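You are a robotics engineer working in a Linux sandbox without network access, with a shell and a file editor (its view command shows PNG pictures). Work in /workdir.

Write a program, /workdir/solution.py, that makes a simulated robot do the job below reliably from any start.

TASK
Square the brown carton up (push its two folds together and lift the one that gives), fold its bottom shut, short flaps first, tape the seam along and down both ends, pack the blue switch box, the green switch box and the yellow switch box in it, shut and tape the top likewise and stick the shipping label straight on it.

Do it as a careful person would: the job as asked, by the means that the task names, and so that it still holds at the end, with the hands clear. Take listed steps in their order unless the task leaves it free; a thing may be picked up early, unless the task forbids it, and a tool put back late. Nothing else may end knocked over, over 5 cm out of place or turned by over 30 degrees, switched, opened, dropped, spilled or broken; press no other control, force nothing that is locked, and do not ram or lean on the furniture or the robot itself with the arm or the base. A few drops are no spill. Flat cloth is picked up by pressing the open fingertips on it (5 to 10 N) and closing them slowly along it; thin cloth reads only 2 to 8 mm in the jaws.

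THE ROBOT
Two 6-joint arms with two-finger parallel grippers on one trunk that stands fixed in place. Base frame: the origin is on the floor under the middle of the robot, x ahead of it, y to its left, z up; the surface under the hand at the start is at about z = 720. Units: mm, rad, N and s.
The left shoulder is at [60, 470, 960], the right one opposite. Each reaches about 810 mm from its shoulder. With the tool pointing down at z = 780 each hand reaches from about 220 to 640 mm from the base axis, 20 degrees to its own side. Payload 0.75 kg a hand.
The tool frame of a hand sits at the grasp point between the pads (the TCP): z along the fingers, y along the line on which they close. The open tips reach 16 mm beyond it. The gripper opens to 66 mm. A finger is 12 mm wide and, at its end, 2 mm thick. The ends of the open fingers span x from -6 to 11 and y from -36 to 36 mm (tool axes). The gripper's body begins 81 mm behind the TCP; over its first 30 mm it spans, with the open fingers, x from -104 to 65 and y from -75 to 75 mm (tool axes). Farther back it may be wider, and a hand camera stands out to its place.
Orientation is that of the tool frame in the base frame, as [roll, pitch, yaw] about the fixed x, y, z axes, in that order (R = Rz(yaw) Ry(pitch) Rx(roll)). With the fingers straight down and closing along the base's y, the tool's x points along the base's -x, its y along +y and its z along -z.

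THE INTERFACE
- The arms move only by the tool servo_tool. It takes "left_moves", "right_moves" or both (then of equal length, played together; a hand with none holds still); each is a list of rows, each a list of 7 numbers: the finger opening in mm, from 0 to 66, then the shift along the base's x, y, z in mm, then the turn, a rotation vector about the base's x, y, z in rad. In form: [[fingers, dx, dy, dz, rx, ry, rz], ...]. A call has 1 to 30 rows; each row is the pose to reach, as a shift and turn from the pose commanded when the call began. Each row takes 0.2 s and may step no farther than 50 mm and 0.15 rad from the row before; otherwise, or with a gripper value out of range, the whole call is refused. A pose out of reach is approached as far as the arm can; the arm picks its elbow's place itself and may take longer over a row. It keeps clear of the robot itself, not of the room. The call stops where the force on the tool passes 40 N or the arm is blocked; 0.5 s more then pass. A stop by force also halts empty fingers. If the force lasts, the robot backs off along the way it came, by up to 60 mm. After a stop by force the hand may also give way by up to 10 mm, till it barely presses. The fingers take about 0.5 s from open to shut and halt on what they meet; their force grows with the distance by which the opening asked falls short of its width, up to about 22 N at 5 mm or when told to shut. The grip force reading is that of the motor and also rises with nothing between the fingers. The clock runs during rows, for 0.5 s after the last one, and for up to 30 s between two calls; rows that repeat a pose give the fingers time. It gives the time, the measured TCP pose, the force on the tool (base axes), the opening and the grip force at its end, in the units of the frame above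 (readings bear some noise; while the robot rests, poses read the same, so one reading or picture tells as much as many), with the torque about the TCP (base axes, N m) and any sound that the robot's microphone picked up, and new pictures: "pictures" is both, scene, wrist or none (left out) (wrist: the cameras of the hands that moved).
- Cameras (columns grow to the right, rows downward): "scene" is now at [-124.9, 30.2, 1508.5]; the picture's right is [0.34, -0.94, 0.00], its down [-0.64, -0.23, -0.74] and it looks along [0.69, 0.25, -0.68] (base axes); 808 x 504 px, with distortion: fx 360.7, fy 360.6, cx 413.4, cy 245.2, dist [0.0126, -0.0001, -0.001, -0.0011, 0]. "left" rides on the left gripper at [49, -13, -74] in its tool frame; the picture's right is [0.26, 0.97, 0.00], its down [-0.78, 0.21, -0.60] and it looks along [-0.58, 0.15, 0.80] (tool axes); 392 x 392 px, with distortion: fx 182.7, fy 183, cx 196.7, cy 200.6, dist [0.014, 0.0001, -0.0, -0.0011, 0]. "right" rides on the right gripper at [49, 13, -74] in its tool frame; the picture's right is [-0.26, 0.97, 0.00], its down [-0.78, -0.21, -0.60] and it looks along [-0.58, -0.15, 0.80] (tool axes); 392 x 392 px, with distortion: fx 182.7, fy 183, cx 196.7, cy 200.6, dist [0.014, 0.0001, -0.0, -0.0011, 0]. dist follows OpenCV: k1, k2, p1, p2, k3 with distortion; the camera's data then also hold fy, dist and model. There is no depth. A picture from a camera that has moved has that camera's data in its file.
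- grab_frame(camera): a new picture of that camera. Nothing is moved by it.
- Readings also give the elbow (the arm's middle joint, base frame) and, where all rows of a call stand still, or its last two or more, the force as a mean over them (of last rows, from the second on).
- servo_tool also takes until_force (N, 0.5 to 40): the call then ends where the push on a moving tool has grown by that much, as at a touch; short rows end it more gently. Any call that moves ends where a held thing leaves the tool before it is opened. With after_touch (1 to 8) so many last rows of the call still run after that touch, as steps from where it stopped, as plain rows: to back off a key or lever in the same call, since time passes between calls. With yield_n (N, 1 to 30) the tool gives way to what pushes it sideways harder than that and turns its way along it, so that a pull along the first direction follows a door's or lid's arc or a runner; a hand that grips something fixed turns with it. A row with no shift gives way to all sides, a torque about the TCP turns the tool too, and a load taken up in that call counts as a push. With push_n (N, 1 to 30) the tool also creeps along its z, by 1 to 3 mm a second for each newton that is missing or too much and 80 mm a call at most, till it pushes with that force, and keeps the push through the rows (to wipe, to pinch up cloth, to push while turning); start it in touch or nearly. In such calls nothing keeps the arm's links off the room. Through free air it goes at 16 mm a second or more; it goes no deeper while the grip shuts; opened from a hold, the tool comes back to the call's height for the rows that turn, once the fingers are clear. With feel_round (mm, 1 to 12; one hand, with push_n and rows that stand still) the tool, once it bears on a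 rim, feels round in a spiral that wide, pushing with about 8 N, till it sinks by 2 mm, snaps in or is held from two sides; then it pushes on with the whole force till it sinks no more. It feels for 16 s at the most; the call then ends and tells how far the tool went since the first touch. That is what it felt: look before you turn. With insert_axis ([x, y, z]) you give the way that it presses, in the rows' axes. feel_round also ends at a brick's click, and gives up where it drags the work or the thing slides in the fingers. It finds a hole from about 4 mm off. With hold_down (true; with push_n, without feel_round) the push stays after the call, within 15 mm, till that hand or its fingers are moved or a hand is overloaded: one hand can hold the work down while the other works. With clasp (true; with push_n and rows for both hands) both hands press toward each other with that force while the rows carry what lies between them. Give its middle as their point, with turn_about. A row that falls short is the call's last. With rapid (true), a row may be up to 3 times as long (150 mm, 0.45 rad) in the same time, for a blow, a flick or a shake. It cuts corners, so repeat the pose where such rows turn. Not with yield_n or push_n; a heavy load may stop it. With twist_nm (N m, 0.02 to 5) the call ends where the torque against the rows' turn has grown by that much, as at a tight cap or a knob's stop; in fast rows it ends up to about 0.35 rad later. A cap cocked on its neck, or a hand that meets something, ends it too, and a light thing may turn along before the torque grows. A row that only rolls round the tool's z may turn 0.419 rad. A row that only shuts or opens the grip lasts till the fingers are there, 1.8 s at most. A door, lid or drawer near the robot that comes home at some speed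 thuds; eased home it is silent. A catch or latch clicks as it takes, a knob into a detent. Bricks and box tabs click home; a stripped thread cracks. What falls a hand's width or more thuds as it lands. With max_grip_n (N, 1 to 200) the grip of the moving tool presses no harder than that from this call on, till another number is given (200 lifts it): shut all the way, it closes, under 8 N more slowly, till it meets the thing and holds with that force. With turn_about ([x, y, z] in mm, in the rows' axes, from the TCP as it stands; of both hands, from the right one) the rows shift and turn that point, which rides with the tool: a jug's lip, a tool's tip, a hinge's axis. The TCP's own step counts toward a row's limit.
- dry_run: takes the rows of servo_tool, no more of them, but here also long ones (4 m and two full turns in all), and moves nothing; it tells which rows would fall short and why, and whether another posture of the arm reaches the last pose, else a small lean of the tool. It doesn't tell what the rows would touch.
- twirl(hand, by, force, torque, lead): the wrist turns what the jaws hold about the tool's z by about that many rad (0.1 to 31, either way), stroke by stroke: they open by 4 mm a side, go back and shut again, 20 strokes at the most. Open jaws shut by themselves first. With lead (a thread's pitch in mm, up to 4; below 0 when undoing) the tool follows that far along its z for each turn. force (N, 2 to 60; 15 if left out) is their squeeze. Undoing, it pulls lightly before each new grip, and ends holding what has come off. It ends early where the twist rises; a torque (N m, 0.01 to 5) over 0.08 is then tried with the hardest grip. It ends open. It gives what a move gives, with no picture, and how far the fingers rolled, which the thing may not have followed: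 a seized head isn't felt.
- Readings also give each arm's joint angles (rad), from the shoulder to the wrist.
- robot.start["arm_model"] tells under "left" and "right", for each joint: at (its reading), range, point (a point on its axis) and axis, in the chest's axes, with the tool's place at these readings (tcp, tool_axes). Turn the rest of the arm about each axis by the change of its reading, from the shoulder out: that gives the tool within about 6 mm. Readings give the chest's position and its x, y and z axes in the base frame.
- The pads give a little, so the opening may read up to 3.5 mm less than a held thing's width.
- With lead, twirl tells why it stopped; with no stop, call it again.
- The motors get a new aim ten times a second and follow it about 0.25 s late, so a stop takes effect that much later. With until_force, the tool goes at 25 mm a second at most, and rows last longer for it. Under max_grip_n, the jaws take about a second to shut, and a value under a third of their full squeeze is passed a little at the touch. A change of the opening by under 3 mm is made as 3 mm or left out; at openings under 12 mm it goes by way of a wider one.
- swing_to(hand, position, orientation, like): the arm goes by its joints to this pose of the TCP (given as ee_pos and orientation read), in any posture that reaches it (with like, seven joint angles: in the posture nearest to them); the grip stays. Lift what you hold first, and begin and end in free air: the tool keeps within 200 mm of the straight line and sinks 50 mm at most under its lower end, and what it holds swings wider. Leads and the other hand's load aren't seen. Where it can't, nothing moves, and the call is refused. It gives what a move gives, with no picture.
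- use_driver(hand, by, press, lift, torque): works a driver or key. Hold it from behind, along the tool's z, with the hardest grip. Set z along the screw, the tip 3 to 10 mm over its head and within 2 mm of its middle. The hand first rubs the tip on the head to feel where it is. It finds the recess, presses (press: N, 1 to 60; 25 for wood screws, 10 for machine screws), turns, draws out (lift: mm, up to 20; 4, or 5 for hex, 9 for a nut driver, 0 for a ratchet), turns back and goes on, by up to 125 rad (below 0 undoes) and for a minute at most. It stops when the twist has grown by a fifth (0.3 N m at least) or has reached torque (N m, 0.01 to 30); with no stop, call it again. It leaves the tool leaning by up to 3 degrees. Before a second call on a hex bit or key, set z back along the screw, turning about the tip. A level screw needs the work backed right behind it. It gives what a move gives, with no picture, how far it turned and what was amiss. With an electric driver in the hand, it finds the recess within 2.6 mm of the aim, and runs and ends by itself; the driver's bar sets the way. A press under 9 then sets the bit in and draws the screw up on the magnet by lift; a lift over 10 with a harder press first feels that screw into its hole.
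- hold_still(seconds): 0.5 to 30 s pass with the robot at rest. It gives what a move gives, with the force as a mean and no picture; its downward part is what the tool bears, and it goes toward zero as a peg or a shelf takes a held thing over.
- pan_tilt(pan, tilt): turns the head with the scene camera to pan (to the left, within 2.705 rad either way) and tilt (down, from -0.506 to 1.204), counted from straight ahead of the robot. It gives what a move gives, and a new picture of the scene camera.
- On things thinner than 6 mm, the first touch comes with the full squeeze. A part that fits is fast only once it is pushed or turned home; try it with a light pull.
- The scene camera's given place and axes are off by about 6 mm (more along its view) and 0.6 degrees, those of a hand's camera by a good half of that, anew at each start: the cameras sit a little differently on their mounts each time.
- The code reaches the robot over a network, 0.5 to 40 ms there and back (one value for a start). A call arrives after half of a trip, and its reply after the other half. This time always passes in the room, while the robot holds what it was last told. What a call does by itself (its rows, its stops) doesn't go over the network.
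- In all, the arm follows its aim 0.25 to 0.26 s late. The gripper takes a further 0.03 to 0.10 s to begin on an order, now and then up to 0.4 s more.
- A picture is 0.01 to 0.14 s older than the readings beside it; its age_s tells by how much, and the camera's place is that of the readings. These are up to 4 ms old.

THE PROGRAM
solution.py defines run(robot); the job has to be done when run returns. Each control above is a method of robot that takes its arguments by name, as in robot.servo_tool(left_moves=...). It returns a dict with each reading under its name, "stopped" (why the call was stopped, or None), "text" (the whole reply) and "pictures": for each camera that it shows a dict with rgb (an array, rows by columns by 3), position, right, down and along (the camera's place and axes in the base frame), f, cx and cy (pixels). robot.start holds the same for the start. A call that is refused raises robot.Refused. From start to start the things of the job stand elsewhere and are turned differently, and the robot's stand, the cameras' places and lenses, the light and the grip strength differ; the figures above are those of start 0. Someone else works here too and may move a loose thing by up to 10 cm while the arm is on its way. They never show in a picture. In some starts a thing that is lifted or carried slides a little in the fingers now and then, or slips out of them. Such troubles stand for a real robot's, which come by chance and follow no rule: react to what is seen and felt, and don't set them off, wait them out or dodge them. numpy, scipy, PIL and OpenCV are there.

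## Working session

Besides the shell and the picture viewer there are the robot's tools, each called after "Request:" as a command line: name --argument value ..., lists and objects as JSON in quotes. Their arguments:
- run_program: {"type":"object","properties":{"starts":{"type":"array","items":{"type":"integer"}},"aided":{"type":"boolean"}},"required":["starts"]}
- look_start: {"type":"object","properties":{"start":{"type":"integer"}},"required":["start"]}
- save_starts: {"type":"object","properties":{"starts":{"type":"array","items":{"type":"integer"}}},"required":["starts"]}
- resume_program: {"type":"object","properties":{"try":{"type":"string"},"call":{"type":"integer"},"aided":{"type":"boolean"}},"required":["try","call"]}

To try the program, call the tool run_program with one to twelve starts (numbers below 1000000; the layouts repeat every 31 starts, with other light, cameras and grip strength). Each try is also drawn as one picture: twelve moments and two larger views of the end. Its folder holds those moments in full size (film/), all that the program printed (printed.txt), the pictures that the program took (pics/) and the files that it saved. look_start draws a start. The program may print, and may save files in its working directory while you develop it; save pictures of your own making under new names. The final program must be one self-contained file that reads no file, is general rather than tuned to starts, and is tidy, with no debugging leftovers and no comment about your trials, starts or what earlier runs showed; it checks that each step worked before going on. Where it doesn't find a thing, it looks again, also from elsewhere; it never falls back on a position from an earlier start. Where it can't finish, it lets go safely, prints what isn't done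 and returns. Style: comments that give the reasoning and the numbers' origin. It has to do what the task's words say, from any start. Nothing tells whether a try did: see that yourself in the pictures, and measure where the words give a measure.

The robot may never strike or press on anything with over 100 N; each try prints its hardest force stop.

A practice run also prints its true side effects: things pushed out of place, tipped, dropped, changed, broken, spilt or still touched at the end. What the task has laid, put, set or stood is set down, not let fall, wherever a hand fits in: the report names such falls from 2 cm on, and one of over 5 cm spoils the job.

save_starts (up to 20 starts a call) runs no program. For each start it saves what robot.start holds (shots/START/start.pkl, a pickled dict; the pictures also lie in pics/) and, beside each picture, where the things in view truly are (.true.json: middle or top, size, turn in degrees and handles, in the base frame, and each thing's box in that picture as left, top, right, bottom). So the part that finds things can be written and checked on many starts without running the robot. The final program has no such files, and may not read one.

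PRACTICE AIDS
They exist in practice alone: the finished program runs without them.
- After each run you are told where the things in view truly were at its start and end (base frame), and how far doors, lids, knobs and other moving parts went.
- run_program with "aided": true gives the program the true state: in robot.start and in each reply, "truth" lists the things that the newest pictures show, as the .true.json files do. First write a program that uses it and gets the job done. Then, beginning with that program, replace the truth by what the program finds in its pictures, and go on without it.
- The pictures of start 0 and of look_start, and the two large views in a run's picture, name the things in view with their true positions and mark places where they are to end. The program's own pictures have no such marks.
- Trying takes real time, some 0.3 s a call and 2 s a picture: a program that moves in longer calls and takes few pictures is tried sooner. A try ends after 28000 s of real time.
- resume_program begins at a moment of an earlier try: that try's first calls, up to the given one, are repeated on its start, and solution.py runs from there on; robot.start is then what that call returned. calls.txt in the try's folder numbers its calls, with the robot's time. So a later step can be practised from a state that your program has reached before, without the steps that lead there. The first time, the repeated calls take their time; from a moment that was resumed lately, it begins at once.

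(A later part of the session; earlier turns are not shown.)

```bash
cd /workdir; cat src/c_vision.py src/d_things.py src/e_find.py
```

```text
# ----------------------------------------------------------------------------------------------
# Seeing.  Things are sets of blocks of known size; their outlines are fitted to colour edges.
# ----------------------------------------------------------------------------------------------
# Colour as (log R/G, log G/B), which shading hardly changes, and its spread over lights and cameras.
HUES = {"carton": ((0.22, 0.37), 0.13), "blue": ((-0.62, -0.68), 0.38), "green": ((-0.95, 0.62), 0.42),
        "yellow": ((0.22, 1.3), 0.5), "red": ((1.0, 0.12), 0.38), "roll": ((0.42, 0.72), 0.2)}


class Camera:
    """A picture and where it was taken from."""

    def __init__(self, picture, rig, name):
        self.name, self.rgb, self.maps = name, picture["rgb"], {}
        self.focal, self.centre = vec(picture["f"], picture["fy"]), vec(picture["cx"], picture["cy"])
        self.lens = np.array(picture["dist"], float)
        u, _, v = np.linalg.svd(np.column_stack([picture["right"], picture["down"], picture["along"]]))
        self.given = (np.array(picture["position"], float), u @ v)
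        if name == "scene":
            self.place(rig.head)
        else:
            arm = getattr(rig, name)
            self.joints = arm.read()
            self.in_tool = compose(invert(forward(name, self.joints)), self.given)
            self.place(arm.mount, arm.offset)

    def place(self, error, offset=None):
        """Put the camera where these errors of its mount and of the arm's joints have it."""
        p, R = self.given if offset is None else self.in_tool
        self.p, self.R = p + error[:3], from_rotvec(error[3:]) @ R
        if offset is not None:
            self.p, self.R = compose(forward(self.name, self.joints + offset), (self.p, self.R))
        return self

    def _distort(self, xy):
        x, y, (k1, k2, p1, p2, k3) = xy[..., 0], xy[..., 1], self.lens
        r2 = np.minimum(x * x + y * y, 9)
        gain = 1 + r2 * (k1 + r2 * (k2 + r2 * k3))
        return np.stack([x * gain + 2 * p1 * x * y + p2 * (r2 + 2 * x * x),
                         y * gain + 2 * p2 * x * y + p1 * (r2 + 2 * y * y)], -1)

    def project(self, points):
        local = (np.asarray(points, float) - self.p) @ self.R
        return self._distort(local[..., :2] / np.maximum(local[..., 2:], 1e-3)) * self.focal + self.centre

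    def rays(self, pixels):
        wanted = (np.asarray(pixels, float) - self.centre) / self.focal
        xy = wanted
        for _ in range(4):
            xy = xy + wanted - self._distort(xy)
        return np.concatenate([xy, np.ones_like(xy[..., :1])], -1) @ self.R.T

    def shows(self, pixels, rim=3):
        size = vec(*self.rgb.shape[1::-1])
        return ((pixels >= rim) & (pixels <= size - 1 - rim)).all(-1)

    def map(self, name):
        """Brightness ("light"), or how like a named colour each pixel is, from 0 to 1."""
        if name not in self.maps:
            if name == "light":
                result = self.rgb.max(2)
            elif name == "white":          # measured against the brightest patches in view
                light = cv2.GaussianBlur(self.rgb.min(2).astype(np.float32), (0, 0), 0.6)
                result = np.clip(light / np.percentile(light, 90), 0, 1.2)
            elif name == "votes":          # for brown or against; black, the robot in the way, has none
                result = (2 * np.clip(1.3 * self.map("carton"), 0, 1) - 1) * (self.map("light") > 80)
            elif name == "hue":
                logs = np.log(cv2.GaussianBlur(self.rgb.astype(np.float32), (0, 0), 0.6) + 8)
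                result = logs[..., :2] - logs[..., 1:]
            else:
                hue, spread = HUES[name]
                away = self.map("hue") - np.float32(hue)
                if name == "yellow":           # only too little blue sets it apart from brown
                    away = np.dstack([2.5 * away[..., 0], np.minimum(away[..., 1], 0)])
                result = np.clip(1.2 - np.linalg.norm(away, axis=-1) / (2 * spread), 0, 1)
            self.maps[name] = result.astype(np.float32)
        return self.maps[name]

    def sample(self, name, pixels):
        pixels = np.clip(pixels, -10, 2000).astype(np.float32)
        flat = pixels.ndim == 2
        values = cv2.remap(self.map(name), pixels[None] if flat else pixels, None, cv2.INTER_LINEAR)
        return values[0] if flat else values

    def at(self, name, points):
        return self.sample(name, self.project(points))


class Shape:
    """Blocks of one colour: centres, and axes as columns that are half a side long."""

    def __init__(self, colour, centres, axes):
        self.colour, self.centres, self.axes = colour, np.array(centres, float), np.array(axes, float)

    def posed(self, pose):
        return Shape(self.colour, pose[0] + self.centres @ pose[1].T, pose[1] @ self.axes)

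    def points(self, block, local):
        return self.centres[block] + np.einsum("nij,nj->ni", self.axes[block], local)

    def depth(self, origin, rays):
        """How far along each ray the shape is met; infinite where it is missed."""
        back = np.linalg.inv(self.axes)
        start = np.einsum("nij,nj->ni", back, origin - self.centres)
        way = np.einsum("nij,mj->mni", back, rays)
        way = np.where(np.abs(way) < 1e-12, 1e-12, way)
        a, b = (-1 - start) / way, (1 - start) / way
        enter, leave = np.minimum(a, b).max(-1), np.maximum(a, b).min(-1)
        return np.where((enter < leave) & (enter > 0), enter, np.inf).min(1)

    def distance(self, points):
        """From each point to the nearest block; below 0 inside it."""
        half = np.linalg.norm(self.axes, axis=1)
        local = np.einsum("nij,...ni->...nj", self.axes / half[:, None], points[..., None, :] - self.centres)
        beyond = np.abs(local) - half
        return (np.linalg.norm(np.maximum(beyond, 0), axis=-1) + np.minimum(beyond.max(-1), 0)).min(-1)

    def outline(self, camera, spacing=8.0):
        """Points of the outline in the picture: their block, place in it, pixel and outward normal."""
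        blocks, places, tangents = [], [], []
        eyes = np.linalg.solve(self.axes, (camera.p - self.centres)[..., None])[..., 0]
        for n, eye in enumerate(eyes):
            for k, i, j in ((0, 1, 2), (1, 2, 0), (2, 0, 1)):
                half = norm(self.axes[n][:, k])
                count = int(2 * half / spacing)
                for si, sj in ((1, 1), (1, -1), (-1, 1), (-1, -1)):
                    if count and (si * eye[i] > 1) != (sj * eye[j] > 1):
                        local = np.empty((count, 3))
                        local[:, k], local[:, i], local[:, j] = (np.arange(count) + 0.5) / count * 2 - 1, si, sj
                        blocks += [n] * count
                        places.append(local)
                        tangents.append(np.tile(self.axes[n][:, k] / half, (count, 1)))
        blocks, places = np.array(blocks), np.vstack(places)
        points = self.points(blocks, places)
        pixels = camera.project(points)
        normals = (camera.project(points + np.vstack(tangents)) - pixels)[:, ::-1] * (1, -1)
        inward = camera.project(points + 0.01 * (self.centres[blocks] - points)) - pixels
        normals *= (-np.sign((inward * normals).sum(1)) / (np.linalg.norm(normals, axis=1) + 1e-9))[:, None]
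        keep = ((points - camera.p) @ camera.R[:, 2] > 20) & camera.shows(pixels)
        for out in (0.15, 2.5):            # an edge with more of the shape just beyond it shows no contrast
            keep[keep] = np.isinf(self.depth(camera.p, camera.rays(pixels[keep] + out * normals[keep])))
        return blocks[keep], places[keep], pixels[keep], normals[keep]


def block(colour, size, centre=(0, 0, 0)):
    return Shape(colour, [centre], [np.diag(size) / 2])


def joined(*shapes):
    return Shape("all", np.vstack([s.centres for s in shapes]), np.vstack([s.axes for s in shapes]))


def find_edges(camera, colour, pixels, normals, reach):
    """Along each normal, where the colour ends.  Ends against black are the arms in the way."""
    steps = np.arange(-reach - 3, reach + 3.01, 0.5)
    line = pixels[:, None] + normals[:, None] * steps[None, :, None]
    light, shown = camera.sample("light", line), camera.shows(line, 0)
    kernel = np.float32([[0.4, 0.6, 0.8, 1, 1, 1, 0, -1, -1, -1, -0.8, -0.6, -0.4]]) / 4.8
    drop = cv2.filter2D(camera.sample(colour, line), -1, kernel)[:, 6:-6]
    drop = drop * shown[:, 12:] * shown[:, :-12]
    if colour != "red":            # the red parts of the gun are rimmed with black
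        drop = drop * (light[:, 12:] > np.maximum(0.5 * light[:, :-12], 45))
    steps = steps[6:-6]
    best = np.argmax(drop * (1 - 0.4 * (steps / reach) ** 2), 1)
    inner, row = np.clip(best, 1, len(steps) - 2), np.arange(len(best))
    a, b, c = drop[row, inner - 1], drop[row, inner], drop[row, inner + 1]
    fine = np.clip(0.5 * (a - c) / np.minimum(a - 2 * b + c, -1e-6), -1, 1)
    return steps[inner] + 0.5 * fine, (b > 0.25) & (best == inner) & (a > 0) & (c > 0)


class Fit:
    """Adjusts numbers till the outlines of scene(numbers), a list of (camera, shape), lie on the
    pictures' edges.  `spread` is how far each number may well be from `prior`."""

    def __init__(self, scene, start, spread, reaches=(16, 10, 6, 4, 3), prior=None, spacing=8.0):
        x, spread = np.array(start, float), np.array(spread, float)
        prior = x.copy() if prior is None else np.array(prior, float)
        for reach in reaches:
            matches, self.expected = [], 0
            for camera, shape in scene(x):
                blocks, places, pixels, normals = shape.outline(camera, spacing)
                if len(pixels):
                    self.expected += len(pixels)
                    away, found = find_edges(camera, shape.colour, pixels, normals, reach)
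                    pixels = pixels + normals * away[:, None]
                    blocks, places, pixels, normals = blocks[found], places[found], pixels[found], normals[found]
                matches.append((blocks, places, pixels, normals))

            def misses(numbers):
                return np.concatenate([((camera.project(shape.points(b, local)) - pixels) * normals).sum(1)
                                       for (camera, shape), (b, local, pixels, normals) in zip(scene(numbers), matches)])

            miss = misses(x)
            slope = np.stack([(misses(x + step * 1e-3) - miss) * 1e3 for step in np.diag(spread)], 1)
            scale, change = max(reach / 5, 0.6), np.zeros(len(x))
            for round_ in range(8):        # false matches fade out by their weights
                weight = (1 + ((miss + slope @ change) / (scale * (3 if round_ < 2 else 1.5))) ** 2) ** -2 / (2 * scale) ** 2
                normal = slope.T @ (slope * weight[:, None]) + np.eye(len(x))
                change = -np.linalg.solve(normal, slope.T @ (weight * miss) + (x - prior) / spread)
            x = x + change * spread
        self.x, self.matches = x, matches
        self.doubt = np.sqrt(np.diag(np.linalg.inv(normal))) * spread
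        self.misses = miss + slope @ change
        self.hits = int((np.abs(self.misses) < 1.2).sum())
        self.share = self.hits / max(self.expected, 1)
        scene(x)
# ----------------------------------------------------------------------------------------------
# The things of the job, with the sizes measured on them.  A place is (x, y, heading).
# ----------------------------------------------------------------------------------------------
LENGTH, WIDTH, FLAP, CARD = 220.0, 160.0, 80.0, 3.5    # the carton's inside, its flaps, its card
LONG_CREASE, SHORT_CREASE = 51.0, 47.0     # from half height; the long flaps close over the short
FOLDED, SQUARE = 2 * DEG, 90 * DEG         # the angle at a fold; a shut flap has turned by SQUARE too
FRONT, LEFT, BACK, RIGHT = range(4)
BOX = vec(115, 52, 46)
BOXES = ("blue", "green", "yellow")        # in the task's order
LABEL, FEEDER_TOP = vec(114, 76, 0.3), BENCH + 75


def on_bench(place, height=0.0):
    """The pose of a place at this height over the bench."""
    return vec(place[0], place[1], BENCH + height), rot_z(place[2])


class Carton:
    """The carton as last seen.  Its frame lies in its middle: x toward the right (short) wall, y
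    toward the back (long) wall, z toward the flaps to be shut next.  It lies on its front wall,
    or stands "inverted" on the open top flaps, or "upright" on its shut bottom.  Flap angles count
    inward from in line with the wall: the upper four, then the lower four."""

    def __init__(self, stance, place, corner=SQUARE, upper=(0, 0, 0, 0)):
        self.stance, self.place, self.corner = stance, np.array(place, float), corner
        self.flaps = np.r_[upper, [SQUARE * (stance == "upright")] * 4].astype(float)

    def changed(self, **values):
        other = Carton(self.stance, self.place)
        other.__dict__.update(self.__dict__, **values)
        return other

    @property
    def foot(self):
        """From its middle down to what it stands on, or will stand on."""
        return LONG_CREASE + (CARD / 2 if self.flaps[4] > SQUARE / 2 else FLAP)

    @property
    def pose(self):
        if self.stance == "lying":
            p, R = on_bench(self.place, CARD + WIDTH / 2 * np.sin(self.corner))
            return p, R @ rot_x(SQUARE)
        return on_bench(self.place, self.foot)

    def walls(self):
        """For each wall: its middle, direction, inward normal, half length and crease height."""
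        slant, normal = level(self.corner), level(self.corner - SQUARE)
        return [(middle - inward * CARD / 2, along, inward, half, crease) for middle, along, inward, half, crease in (
            (-WIDTH / 2 * slant, X, Y, LENGTH / 2, LONG_CREASE), (-LENGTH / 2 * X, slant, normal, WIDTH / 2, SHORT_CREASE),
            (WIDTH / 2 * slant, X, -Y, LENGTH / 2, LONG_CREASE), (LENGTH / 2 * X, slant, -normal, WIDTH / 2, SHORT_CREASE))]

    def shape(self, pose=None):
        """The four walls, then the eight flaps, which 6 mm slots keep apart."""
        walls = self.walls()
        centres = [middle for middle, *_ in walls]
        axes = [np.column_stack([along * half, Z * crease, inward * CARD / 2]) for _, along, inward, half, crease in walls]
        for n, angle in enumerate(self.flaps):
            (middle, along, inward, half, crease), end = walls[n % 4], Z * (1 if n < 4 else -1)
            out, face = end * np.cos(angle) + inward * np.sin(angle), inward * np.cos(angle) - end * np.sin(angle)
            centres.append(middle + end * crease + out * FLAP / 2)
            axes.append(np.column_stack([along * (half - 3), out * FLAP / 2, face * CARD / 2]))
        return Shape("carton", centres, axes).posed(pose or self.pose)

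    def at(self, x, y, height):
        """A point of the standing carton; the height counts from the upper long creases."""
        p, R = self.pose
        return p + R @ vec(x, y, LONG_CREASE + height)

    def on_flap(self, wall, degrees, radius, along=0.0, off=0.0):
        """A point so far off the outer face of an upper flap at this angle, and that face's normal."""
        (p, R), (middle, direction, inward, _, crease) = self.pose, self.walls()[wall]
        out = Z * np.cos(degrees * DEG) + inward * np.sin(degrees * DEG)
        face = Z * np.sin(degrees * DEG) - inward * np.cos(degrees * DEG)
        return p + R @ (middle + direction * along + Z * crease + out * radius + face * (CARD / 2 + off)), R @ face


def box_shape(colour, place, lift=0.0):
    return block(colour, BOX).posed(on_bench(place, BOX[2] / 2 + lift))


def drum(colour, radius, height, centre, sides=16):
    """An upright cylinder, as blocks that make up a polygon."""
    half = np.diag([radius * 0.99, radius * np.tan(np.pi / sides), height / 2])
    return Shape(colour, [centre] * (sides // 2), [rot_z(2 * np.pi * k / sides) @ half for k in range(sides // 2)])


# Tape gun frame: origin on the roll's axis, in the plane of the side that it lies on; x from the
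# handle toward the roller, z along the roll's axis.
GUN = (block("red", (126, 19, 26), (-124, -26.3, 30)), drum("red", 36.2, 0.5, (0, 0, 55)), drum("roll", 53, 49, (0, 0, 28.5)))
GUN_BULK = Shape("gun", [(-122, -27, 24), (0, 0, 29), (80, -48, 29)],
                 [np.diag(half) for half in ((65, 12, 22), (52, 52, 29), (40, 26, 29))])
ROLLER, ROLLER_RADIUS = vec(106, -59, 28), 12.0

# The label's frame: its middle, x toward the feeder's back.  The feeder stands 26 mm behind it.
LABEL_SHAPE = block("white", LABEL, (0, 0, FEEDER_TOP - BENCH))
FEEDER_BULK = block("feeder", (122, 122, 75), (26, 0, 37.5))

# The bench, the robot's own table, and the nearest that the instruction board and the wall stand.
FURNITURE = Shape("room", [(500, 0, BENCH - 100), (-195, 0, 635), (820, -170, 900), (1000, 0, 1000)],
                  [np.diag(half) for half in ((900, 1500, 100), (400, 800, 200), (100, 380, 200), (100, 1500, 600))])
# ----------------------------------------------------------------------------------------------
# Finding things anywhere on the bench: templates are slid over a view from straight above.
# ----------------------------------------------------------------------------------------------
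AREA = ((120.0, 820.0), (-860.0, 560.0))       # x and y of all the bench that a hand can reach


def from_above(camera, name, height, cell):
    xs, ys = (np.arange(*span, cell) for span in AREA)
    return camera.at(name, np.stack([*np.meshgrid(xs, ys, indexing="ij"), np.full((len(xs), len(ys)), height)], -1))


def search(layers, template, radius, cell, angles):
    """Best (x, y, heading) and score.  template(u, v) gives a weight for each layer."""
    half = int(radius / cell)
    dx, dy = np.meshgrid(*[np.arange(-half, half + 1) * cell] * 2, indexing="ij")
    best = (-np.inf, None)
    for angle in angles:
        c, s = np.cos(angle), np.sin(angle)
        total = sum(cv2.filter2D(layer, -1, weights.astype(np.float32), borderType=cv2.BORDER_CONSTANT)
                    for layer, weights in zip(layers, template(c * dx + s * dy, c * dy - s * dx)))
        i, j = np.unravel_index(np.argmax(total), total.shape)
        if total[i, j] > best[0]:
            best = (float(total[i, j]), vec(AREA[0][0] + i * cell, AREA[1][0] + j * cell, angle))
    return best[1], best[0]


def rectangle(u, v, length, width):
    return ((np.abs(u) < length / 2) & (np.abs(v) < width / 2)).astype(float)


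def mean_of(mask):
    return mask / max(mask.sum(), 1)


def flat_shape(place):
    return Carton("lying", place, FOLDED).shape()


def find_flat_carton(camera):
    """The place of the folded carton, or None."""
    cell, length, width = 5.0, LENGTH + WIDTH, 2 * (LONG_CREASE + FLAP)

    def template(u, v):
        inside = rectangle(u, v, length, width)
        return [(2 * inside - rectangle(u, v, length + 40, width + 40)) / inside.sum()]

    middle, score = search([from_above(camera, "votes", BENCH + 10, cell)], template, 265, cell, np.arange(0, 180, 3) * DEG)
    if score < 0.5:
        return None
    fits = []
    for angle in (middle[2], middle[2] - np.pi):
        place = Fit(lambda x: [(camera, flat_shape(x))], vec(*middle[:2], angle), (10, 10, 0.05), (8, 5, 3)).x
        # The dark slots between the flaps lie 30 mm off the middle, and tell one end from the other.
        p, R = on_bench(place, 12)
        ys = np.r_[-125:-55:4, 55:125:4]
        light = camera.at("light", p + np.array([[(x, y, 0) for y in ys] for x in np.arange(-46.0, -13)]) @ R.T).mean(1)
        fits.append((light.min() / np.median(light), place))
    return min(fits, key=lambda f: f[0])[1]


def find_box(camera, colour):
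    """The place of a switch box on the bench, or None: a coloured top with a pale label."""
    cell, top = 3.0, BENCH + BOX[2]
    coloured = from_above(camera, colour, top, cell)
    light = from_above(camera, "light", top, cell)
    pale = (np.linalg.norm(from_above(camera, "hue", top, cell) - 0.05, axis=-1) < 0.3) & (light > 90)

    def template(u, v):
        face, label = rectangle(u, v, BOX[0], BOX[1]), rectangle(u, v, 80, 40)
        ends = face * (np.abs(u) > 42)
        round_ = rectangle(u, v, BOX[0] + 40, BOX[1] + 40) - rectangle(u, v, BOX[0] + 8, BOX[1] + 8)
        return [mean_of(ends) + 0.4 * mean_of(face - label - ends > 0) - 0.6 * mean_of(label) - 0.8 * mean_of(round_),
                0.3 * mean_of(label) - 0.3 * mean_of(ends)]

    place, score = search([coloured, pale.astype(np.float32)], template, 95, cell, np.arange(0, 180, 6) * DEG)
    if score < 0.45:
        return None
    return Fit(lambda x: [(camera, box_shape(colour, x))], place, (6, 6, 0.08), (4, 3, 3), spacing=5).x


def find_gun(camera):
    """The place of the tape gun on the bench, or None: a red core, and a red handle lower down."""
    cell = 4.0

    def template(u, v):
        radius, handle = np.hypot(u, v), rectangle(u + 125, v + 27, 110, 20)
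        return [0.5 * mean_of(radius < 34) - 0.3 * mean_of((radius > 44) & (radius < 60)),
                0.5 * mean_of(handle) - 0.3 * mean_of(rectangle(u + 125, v + 27, 110, 70) - handle)]

    layers = [from_above(camera, "red", BENCH + height, cell) for height in (53, 34)]
    place, score = search(layers, template, 200, cell, np.arange(0, 360, 6) * DEG)
    if score < 0.45:
        return None
    return Fit(lambda x: [(camera, part.posed(on_bench(x))) for part in GUN], place, (6, 6, 0.06), (5, 4, 3), spacing=5).x


def find_label(camera):
    """The place of the label on its black feeder, or None.  The feeder hands it toward the robot."""
    cell = 3.0
    light, white = (from_above(camera, name, FEEDER_TOP, cell) for name in ("light", "white"))
    black = np.clip(3 - 4.5 * light / np.median(light), 0, 1)

    def template(u, v):
        label = rectangle(u, v, *LABEL[:2])
        feeder = rectangle(u - 15, v, 140, 114) * (1 - rectangle(u, v, *LABEL[:2] + 8))
        return [0.5 * mean_of(label), mean_of(feeder) - 0.7 * mean_of(label)]

    place, score = search([white, black], template, 110, cell, np.arange(-80, 81, 5) * DEG)
    if score < 0.8:
        return None
    return Fit(lambda x: [(camera, LABEL_SHAPE.posed(on_bench(x)))], place, (5, 5, 0.06), (3, 3, 2), spacing=4).x


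def find_thing(camera, name):
    return find_gun(camera) if name == "gun" else find_label(camera) if name == "label" else find_box(camera, name)


def bulk_of(name, place):
    return box_shape(name, place) if name in BOXES else (GUN_BULK if name == "gun" else FEEDER_BULK).posed(on_bench(place))


# ----------------------------------------------------------------------------------------------
# Finding the opened carton again near where it should be.
# ----------------------------------------------------------------------------------------------
def agreement(camera, shape, shifts=np.zeros((1, 3))):
    """For each shift of the shape, from -1 to 1: is it brown inside its outline, and not outside?"""
    blocks, places, pixels, normals = shape.outline(camera, 12)
    if len(pixels) < 10:
        return np.full(len(shifts), -1.0)
    edge = camera.project(shape.points(blocks, places) + shifts[:, None])
    return sum(camera.sample("votes", edge - way * normals) - camera.sample("votes", edge + way * normals)
               for way in (3, 9)).mean(1) / 4


def refit(cameras, carton, corner=0.0, flaps=0.0, place=(10, 10, 0.08), reaches=(9, 6, 4, 3)):
    """The carton fitted to pictures, and the fit; the arguments tell how far its numbers may be off."""
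    def state(x):
        return carton.changed(place=x[:3], corner=x[3], flaps=x[4:])

    start = np.r_[carton.place, carton.corner, carton.flaps]
    spread = np.r_[place, corner, np.broadcast_to(flaps, 8)]
    free = np.eye(len(start))[spread > 0]

    def scene(x):
        shape = state(start + x @ free).shape()
        return [(camera, shape) for camera in cameras]

    fit = Fit(scene, np.zeros(len(free)), spread[spread > 0], reaches, spacing=6)
    return state(start + fit.x @ free), fit


def find_carton(camera, carton, corners=None, flaps=0.0, within=130.0, turn=40):
    """The carton, looked for within so many mm and degrees of where it was, or None.  `corners`
    are the corner angles to try, if that angle is unknown."""
    steps = np.arange(-within, within + 1, 13.0)
    shifts = np.array([(x, y, 0) for x in steps for y in steps])
    guesses = []
    for corner in corners or [carton.corner]:
        for angle in np.arange(-turn, turn + 1, 8) * DEG:
            guess = carton.changed(place=carton.place + angle * Z, corner=corner)
            scores = agreement(camera, guess.shape(), shifts)
            guesses.append((scores.max(), guess.changed(place=guess.place + shifts[scores.argmax()])))
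    best = [guess for _, guess in sorted(guesses, key=lambda g: -g[0])[:4]]
    found, fit = max((refit([camera], guess, 0.2 * bool(corners), flaps) for guess in best), key=lambda f: f[1].share)
    found.share = fit.share
    return found if fit.share > 0.6 else None
```

```bash
cd /workdir; cat src/f_travel.py src/g_survey.py src/h_job.py src/i_square.py
```

```text
# ----------------------------------------------------------------------------------------------
# Getting about without touching anything.  An arm is a set of balls.
# ----------------------------------------------------------------------------------------------
PARKED = vec(-0.35, -0.45, 1.95, 0, 1.45, 0)       # drawn back and turned out, off the head's view
MARGIN = 25.0                                      # a swinging arm is up to 15 mm off its way
# Tool x, y, z and radius, from side views of a hand: wrist, motor, mount, rail, camera.
HAND_BALLS = np.array([(0, 0, -195, 42), (0, 0, -155, 42), (-12, 0, -115, 40), (-55, 0, -128, 26), (-90, 0, -122, 36),
                       *[(0, y, -87, 27) for y in (-58, -30, 0, 30, 58)], (52, 0, -87, 22)], float)
FINGER_BALLS = np.array([(3, 0, 11, 6), (1, 5, -3, 11), (-1, 10, -22, 17), (-12, 15, -50, 20), (12, 15, -50, 20)], float)


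def hand_balls(pose, opening, held=()):
    finger = FINGER_BALLS + (0, opening / 2, 0, 0)
    balls = np.vstack([HAND_BALLS, finger, finger * (1, -1, 1, 1), *held])
    return np.column_stack([pose[0] + balls[:, :3] @ pose[1].T, balls[:, 3]])


def arm_balls(arm, q):
    p, R, points, _ = chain(arm.side, q)
    forearm = np.column_stack([np.linspace(points[2], points[3], 6)[:5], np.full(5, 45)])
    return np.vstack([hand_balls((p, R), arm.opening, arm.held), forearm])


def clearance(balls, shape):
    return float((shape.distance(balls[:, :3]) - balls[:, 3]).min())


def gap_between(a, b):
    return float((np.linalg.norm(a[:, None, :3] - b[None, :, :3], axis=-1) - a[:, None, 3] - b[None, :, 3]).min())


def hand_at(point, R, opening=None, local=TIP):
    """The pose, and opening if any, that brings this point of the tool to that point."""
    pose = (np.asarray(point, float) - R @ local, R)
    return pose if opening is None else (*pose, opening)


def raised(pose, by):
    """The pose shifted by a vector, or upward by a number."""
    return (pose[0] + (by * Z if np.isscalar(by) else by), *pose[1:])


def route(arm, goal, obstacles):
    """Postures that lead to the goal by clear swings: the shortest way through a few that lie
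    above its two ends, or that have the arm drawn up."""
    other = next(a for a in arm.rig.arms if a is not arm)
    other_balls = arm_balls(other, other.goal)

    def room(q):
        balls = arm_balls(arm, q)
        return min(clearance(balls, obstacles), gap_between(balls, other_balls))

    nodes = [arm.goal, goal]
    for end in (arm.goal, goal):
        p, R = forward(arm.side, end)
        inward = -level(heading(p - shoulder(arm.side)))
        shifts = (70 * Z, 150 * Z, 150 * Z + 100 * inward, 260 * Z + 100 * inward, 40 * Z - 80 * R[:, 2])
        nodes += [inverse(arm.side, p + shift, R, end) for shift in shifts]
        nodes += [np.r_[waist, bent, end[3:]] for waist in (end[0], 0.0) for bent in ((-0.35, 1.45), (-0.2, 0.9))]
    within = [np.clip(q, JOINT_LOW + 0.1, JOINT_HIGH - 0.1) for q in nodes[2:] + [PARKED] if q is not None]
    nodes = nodes[:2] + [q for q in within if room(q) > MARGIN]
    # An end that is itself close to something may be left or reached that closely.
    needs = [min(room(q), MARGIN) - 3 for q in nodes[:2]] + [MARGIN - 3] * (len(nodes) - 2)
    queue, done = [(0.0, [0])], set()
    while queue:
        cost, way = heapq.heappop(queue)
        if way[-1] in done:
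            continue
        if len(way) > 1:
            a, b = nodes[way[-2]], nodes[way[-1]]
            count = 2 + int(np.abs((b - a) * (2, 2, 1.5, 1, 1, 0.7)).max() / 0.08)
            if any(room(a + (b - a) * k / count) < min(MARGIN - 3, needs[way[-2]] + 3 * k - 3, needs[way[-1]] + 3 * (count - k) - 3)
                   for k in range(1, count)):
                continue
        if way[-1] == 1:
            return [nodes[n] for n in way[1:]]
        done.add(way[-1])
        for n, q in enumerate(nodes):
            if n not in done:
                heapq.heappush(queue, (cost + 0.3 + norm((q - nodes[way[-1]]) * (2, 2, 1.5, 1, 1, 0.7)), way + [n]))
    raise Failed(f"the {arm.side} arm finds no clear way")


def travel(arm, goal, obstacles):
    """Swing to these joint angles round everything in the way."""
    for _ in range(3):
        if np.abs(goal - arm.goal).max() < 1e-3:
            return
        for q in route(arm, goal, obstacles):
            # Through a straight wrist the robot may come out in the other posture; resync mends that.
            if not arm.rig.swing({arm: q}) or np.abs(arm.read() + arm.offset - q).max() > 0.3:
                arm.rig.resync(arm)
                break
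    if np.abs(goal - arm.goal).max() > 1e-3:
        raise Failed(f"the {arm.side} arm is blocked")
# ----------------------------------------------------------------------------------------------
# The survey.  The hands are up to 6 degrees and 2 cm from where they read, so each first looks at
# the carton and the boxes from all sides; the errors are those that make all pictures agree.
# ----------------------------------------------------------------------------------------------
HEAD = {"pan": -0.15, "tilt": 0.9}                 # shows all of the bench that the hands reach
# Azimuth from the shoulder's, dip, roll and distance: a set in which no two errors look alike.
VIEWS = ((-50, 50, -80, 440), (50, 70, 80, 340), (-25, 90, 80, 340), (50, 110, 80, 340),
         (25, 110, 0, 260), (-50, 110, -80, 340), (50, 70, 40, 440), (-25, 70, -80, 340))
VIEW_SPOT = {"left": vec(400, 70, BENCH), "right": vec(410, -170, BENCH)}
CAMERA_AT, CAMERA_ALONG = vec(49, 0, -74), vec(-0.58, 0, 0.81)
ARM_SPREAD = np.r_[vec(1.5, 0.7, 0.7, 2.5, 1.5, 2.5) * DEG, [3.5] * 3, [0.3 * DEG] * 3]
HEAD_SPREAD = np.r_[[6.0] * 3, [0.5 * DEG] * 3]


def viewing(spot, R, distance):
    """The pose with this rotation whose camera looks at the spot."""
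    return spot - R @ (CAMERA_AT + distance * CAMERA_ALONG), R


def find_parts(camera):
    places = {colour: find_box(camera, colour) for colour in BOXES}
    places["carton"] = find_flat_carton(camera)
    return {name: place for name, place in places.items() if place is not None}


def part_shape(name, place):
    return flat_shape(place) if name == "carton" else box_shape(name, place)


def take_views(rig, arm):
    spot, s, views = VIEW_SPOT[arm.side], SIDE[arm.side], []
    for azimuth, dip, roll, distance in VIEWS:
        R = aim(heading(spot - shoulder(arm.side)) / DEG + s * azimuth, dip, s * roll)
        rig.swing({arm: inverse(arm.side, *viewing(spot, R, distance))}, rest=1)
        views.append(rig.look(arm.side))
    rig.swing({arm: PARKED})
    return views


def calibrate(rig, scene, views, places):
    """Fit the cameras' and joints' errors together with the places of the things."""
    errors = {}
    for side, cameras in views.items():
        shapes = [part_shape(*item) for item in places.items()]
        errors[side] = Fit(lambda x: [(camera.place(x[6:], x[:6]), shape) for camera in cameras for shape in shapes],
                           np.zeros(12), ARM_SPREAD, (40, 28, 20, 14, 10), spacing=14).x

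    def everything(x):
        cameras = [scene.place(x[:6])] + [camera.place(x[at + 6:at + 12], x[at:at + 6])
                                          for side, at in (("left", 6), ("right", 18)) for camera in views[side]]
        shapes = [part_shape(name, place) for name, place in zip(places, x[30:].reshape(-1, 3))]
        return [(camera, shape) for camera in cameras for shape in shapes]

    seen = np.concatenate(list(places.values()))
    fit = Fit(everything, np.r_[np.zeros(6), errors["left"], errors["right"], seen],
              np.r_[HEAD_SPREAD, ARM_SPREAD, ARM_SPREAD, [30, 30, 0.1] * len(places)],
              (12, 8, 6, 4, 3), prior=np.r_[np.zeros(30), seen])
    rig.head = fit.x[:6]
    for arm, error in zip(rig.arms, (fit.x[6:18], fit.x[18:30])):
        arm.goal = arm.goal - arm.offset + error[:6]
        arm.offset, arm.mount = error[:6], error[6:]
    return fit, dict(zip(places, fit.x[30:].reshape(-1, 3)))


def survey(rig):
    for arm in rig.arms:
        rig.resync(arm)
    rig.swing({arm: PARKED for arm in rig.arms})
    rig.call("pan_tilt", **HEAD)
    after = find_parts(rig.look())
    for _ in range(3):
        before, views = after, {arm.side: take_views(rig, arm) for arm in rig.arms}
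        scene = rig.look()
        after = find_parts(scene)
        # Only what lay still all the while is of use.
        still = {name: place for name, place in after.items()
                 if name in before and norm(place[:2] - before[name][:2]) < 3}
        if "carton" in still:
            fit, places = calibrate(rig, scene, views, still)
            if fit.share > 0.4:
                return fit, places
    raise Failed("the hands' cameras could not be matched with the head's")
# ----------------------------------------------------------------------------------------------
# The state of the job, and what all its steps need.
# ----------------------------------------------------------------------------------------------
# Where the carton stands to be shut and taped: both hands reach all of it, each from its own end.
WORK = vec(420, -200, -70 * DEG)
AMPLE = 10.0       # mm of room that count as enough on a straight move


class Job:
    def __init__(self, rig):
        self.rig, self.left, self.right = rig, rig.left, rig.right
        self.carton = None
        self.places = {}                   # of the boxes, the "gun" and the "label", while on the bench
        self.gun_home = None

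    def shapes(self, *left_out):
        """The loose things."""
        shapes = [bulk_of(name, place) for name, place in self.places.items() if name not in left_out]
        return shapes + ([] if "carton" in left_out else [self.carton.shape()])

    def things(self, *left_out):
        """All that an arm has to keep clear of."""
        return joined(FURNITURE, *self.shapes(*left_out))

    def park(self, *arms):
        for arm in arms or (self.right, self.left):
            travel(arm, PARKED, self.things())

    def merit(self, arm, path, obstacles):
        """The room round the hand on this path, in mm, or that left in the joints if it is scarcer."""
        joints = arm.plan(path)[1]
        if joints <= 0:
            return -np.inf
        balls = np.vstack([hand_balls(pose[:2], pose[2] if len(pose) > 2 else arm.opening, arm.held) for pose in path])
        return min(80 * joints, clearance(balls, obstacles))

    def best(self, arm, paths, *left_out):
        """The first of these paths that has ample room, or else the roomiest."""
        obstacles, merits = self.things(*left_out), []
        for path in paths:
            merits.append(self.merit(arm, path, obstacles))
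            if merits[-1] > AMPLE:
                break
        return paths[int(np.argmax(merits))]

    def begin(self, paths):
        """Bring each hand to the first pose of its path, in a posture that suits all of it."""
        postures = {arm: arm.plan(path) for arm, path in paths.items()}
        for arm, (q, room) in postures.items():
            if room < 0:
                raise Failed(f"the {arm.side} hand cannot reach its work")
        for arm, (q, _) in postures.items():
            travel(arm, q, self.things())
            if len(paths[arm][0]) > 2 and paths[arm][0][2] != arm.opening:
                self.rig.grip(arm, paths[arm][0][2])

    def move(self, paths, speed=150.0, **options):
        """A move in which nothing should stop the hands."""
        if not self.rig.move(paths, speed, **options):
            raise Jammed(f"a hand was stopped: {self.rig.reading['stopped']}")

    def back_off(self, arm, by, speed=120.0):
        self.move({arm: [raised(arm.target, by)]}, speed)

    def look_round(self):
        """With the arms out of the way, bring the places of the loose things up to date."""
        self.park()
        camera = self.rig.look()
        for name in self.places:
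            place = find_thing(camera, name)
            if place is not None:
                self.places[name] = place
        return camera

    def find_carton(self, **unknown):
        """Look for the carton as it should now be, first with the arms where they are."""
        for attempt in range(3):
            if attempt:
                self.park()
            if attempt == 2:
                unknown.update(within=220.0, turn=88)
            found = find_carton(self.rig.look(), self.carton, **unknown)
            if found:
                self.carton = found
                return found
        raise Failed("the carton is not to be seen as it should be")

    def carton_stayed(self):
        """With the hands about to touch it: is the carton still where it was seen?"""
        found, fit = refit([self.rig.look()], self.carton)
        return fit.share > 0.25 and norm((found.place - self.carton.place) * (1, 1, 130)) < 6


def together(*stages):
    """Paths for both hands from stages that each give a pose for both."""
    return {arm: [stage[arm] for stage in stages] for arm in stages[0]}
# ----------------------------------------------------------------------------------------------
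# Squaring the carton up, and standing it on its top flaps.
# ----------------------------------------------------------------------------------------------
# With the camera underneath, these edges of the fingertips lead and hang lowest; tool frame.
TIP_LEADING, TIP_LOWEST = vec(-3, 0, 16), vec(8.5, 0, 16)
# The creases spring back by two fifths, so the carton is pushed to their stop at 135.  For that its left
# fold is lifted, or the left wall would lean on the hand.  Each stage: corner angle, tilt of the
# front wall, its shift toward the right, dips of the left and the right hand, and the push in N.
OPENING = ((25, 0, 0, 73, 80, 10), (45, 0, 15, 70, 86, 7), (65, 0, 30, 64, 90, 5), (82, 0, 40, 52, 90, 4),
           (100, 15, 40, 46, 90, 4), (120, 35, 40, 45, 84, 4), (135, 50, 40, 45, 76, 4))


def fold_hands(job, place, corner, tilt, shift, left_dip, right_dip, gap=0.0):
    """Open hands at the two folds of a carton that lay flat at this place; angles in degrees."""
    along, corner, tilt = level(place[2]), corner * DEG, tilt * DEG
    pivot = on_bench(place, CARD)[0] + along * ((LENGTH - WIDTH) / 2 + shift)     # the front wall's right end
    left = pivot - LENGTH * (along * np.cos(tilt) - Z * np.sin(tilt))
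    right = pivot + WIDTH * (along * np.cos(corner - tilt) + Z * np.sin(corner - tilt))
    hands = {}
    for arm, fold, azimuth, dip in ((job.left, left - along * (gap + 2), place[2] / DEG, left_dip),
                                    (job.right, right + along * gap, place[2] / DEG + 180, right_dip)):
        R = aim(azimuth, dip)
        p = fold - R @ TIP_LEADING
        p[2] = max(fold[2] - 1.5, BENCH + 2) - (R @ TIP_LOWEST)[2]
        hands[arm] = (p, R, OPEN)
    return hands


def fold_stages(job, place):
    """All the poses of squaring up, from above the folds on."""
    beside = fold_hands(job, place, 0, 0, 0, 73, 73, gap=12)
    return [{arm: raised(pose, 70) for arm, pose in beside.items()}, beside] + [fold_hands(job, place, *s[:5]) for s in OPENING]


def squeeze(job, hands, newtons, **options):
    """Push the folds together.  False if the hands ran on, as they do once a fold has slipped by."""
    way = unit(hands[job.right][0] - hands[job.left][0])
    job.move(together(hands), 60, push={job.left: newtons * way, job.right: -newtons * way}, **options)
    ran_on = sum(SIDE[arm.side] * (arm.pose[0] - arm.target[0]) @ way for arm in hands)
    return ran_on < 4 + 0.8 * newtons


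def square_up(job, force=24.0):
    place = job.carton.place
    stages = fold_stages(job, place)
    job.begin(together(*stages))
    if not job.carton_stayed():
        return False
    job.left.point = job.right.point = TIP_LEADING
    job.move(together(stages[1]), 80)
    # The right fold is the one that gives: lifted a little, the folded walls part under the push.
    flat, lifted = (fold_hands(job, place, corner, 0, 0, 73, 73) for corner in (0, 10))
    held = all(squeeze(job, hands, newtons, rest=1) for hands, newtons in
               ((flat, 4), (flat, 13), (lifted, 13), (lifted, (13 + force) / 2), (lifted, force))) \
        and all(squeeze(job, fold_hands(job, place, *stage[:5]), stage[5]) for stage in OPENING)
    if held:
        job.rig.call("hold_still", seconds=15)     # card creeps while it is held
        for stage in ((115, 26, 40, 44, 84), (100, 8, 40, 43, 88), (92, 0, 40, 43, 88)):
            squeeze(job, fold_hands(job, place, *stage), 2)
        middle = place[:2] + level(place[2])[:2] * (40 - WIDTH / 2 * (1 - np.cos(75 * DEG)))
        job.carton = Carton("lying", vec(*middle, place[2]), 75 * DEG)
    apart = 10 * level(place[2])
    job.move({job.left: [raised(job.left.target, by) for by in (5 * Z - apart, 70 * Z - 2.5 * apart)],
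              job.right: [raised(job.right.target, by) for by in (4 * Z + (5 if held else 1) * apart, 60 * Z + 8 * apart)]}, 80)
    job.left.point = job.right.point = TIP
    job.park()
    job.find_carton(corners=[a * DEG for a in (2, 25, 50, 70, 90)], within=80.0, turn=16)
    return job.carton.corner > 60 * DEG


UPPER_FLAPS = np.r_[[0.1] * 4, [0] * 4]


def hoist_hand(carton, edge, turn, bend, lift, roll):
    """The hand that pinches the back wall's free flap, bent outward by `bend`, with the carton
    turned so far from lying to standing (both in degrees) about the front top flap's edge, and
    that edge so high over the given place."""
    p, R = on_bench(edge, lift)
    R = R @ rot_x(SQUARE - turn * DEG)
    crease = p + R @ vec(0, WIDTH * np.sin(carton.corner) + 1.5 * CARD, LONG_CREASE + carton.foot)
    R = R @ rot_x(-bend * DEG)
    return hand_at(crease + R[:, 2] * 48, R @ aim(90, 90, roll), 0.0)


def stand_up(job):
    arm, carton = job.right, job.carton
    goal = vec(*WORK[:2], carton.place[2] + wrap(WORK[2] - carton.place[2], np.pi))
    here = carton.place + carton.foot * level(carton.place[2] + SQUARE)
    there = goal - (WIDTH / 2 * np.sin(carton.corner) + CARD) * level(goal[2] + SQUARE)
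    # Dragged sideways the carton would fold up again, so it is carried, and then turned about its
    # edge, which does not slide.  The flap is bent at first to keep the hand off the robot's
    # table, and later so that its spring turns the hanging carton ahead of that arc.
    stages = ((here, 0, 35, 0), (here, 16, 19, 0), (here, 32, 3, 25), (there, 52, 30, 15),
              (there, 70, 15, 3), (there, 90, 0, 0))
    outward, paths = carton.pose[1][:, 2], []
    for roll in (-90, 90):
        hoist = [hoist_hand(carton, *stage, roll) for stage in stages]
        # The lower finger goes in under the level flap, and lifts it as the fingers shut.
        paths.append([(*raised(hoist[0], out * outward - down * Z)[:2], opening)
                      for out, down, opening in ((100, 22, OPEN), (0, 22, OPEN), (0, 10, 25))] + hoist)
    path = max(paths, key=lambda poses: arm.plan(poses)[1])
    job.begin({arm: path})
    if not job.carton_stayed():
        return False
    job.move({arm: path[1:2]}, 80)
    job.move({arm: path[2:4]}, 25, rest=2)
    job.move({arm: path[4:]}, 90)
    job.carton = carton.changed(stance="standing", place=goal)
    job.rig.grip(arm, 30, rest=1)
    job.back_off(arm, 70)
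    job.park(arm)
    job.find_carton(corners=[a * DEG for a in (60, 75, 90)], flaps=UPPER_FLAPS, within=80.0, turn=24)
    return True
```

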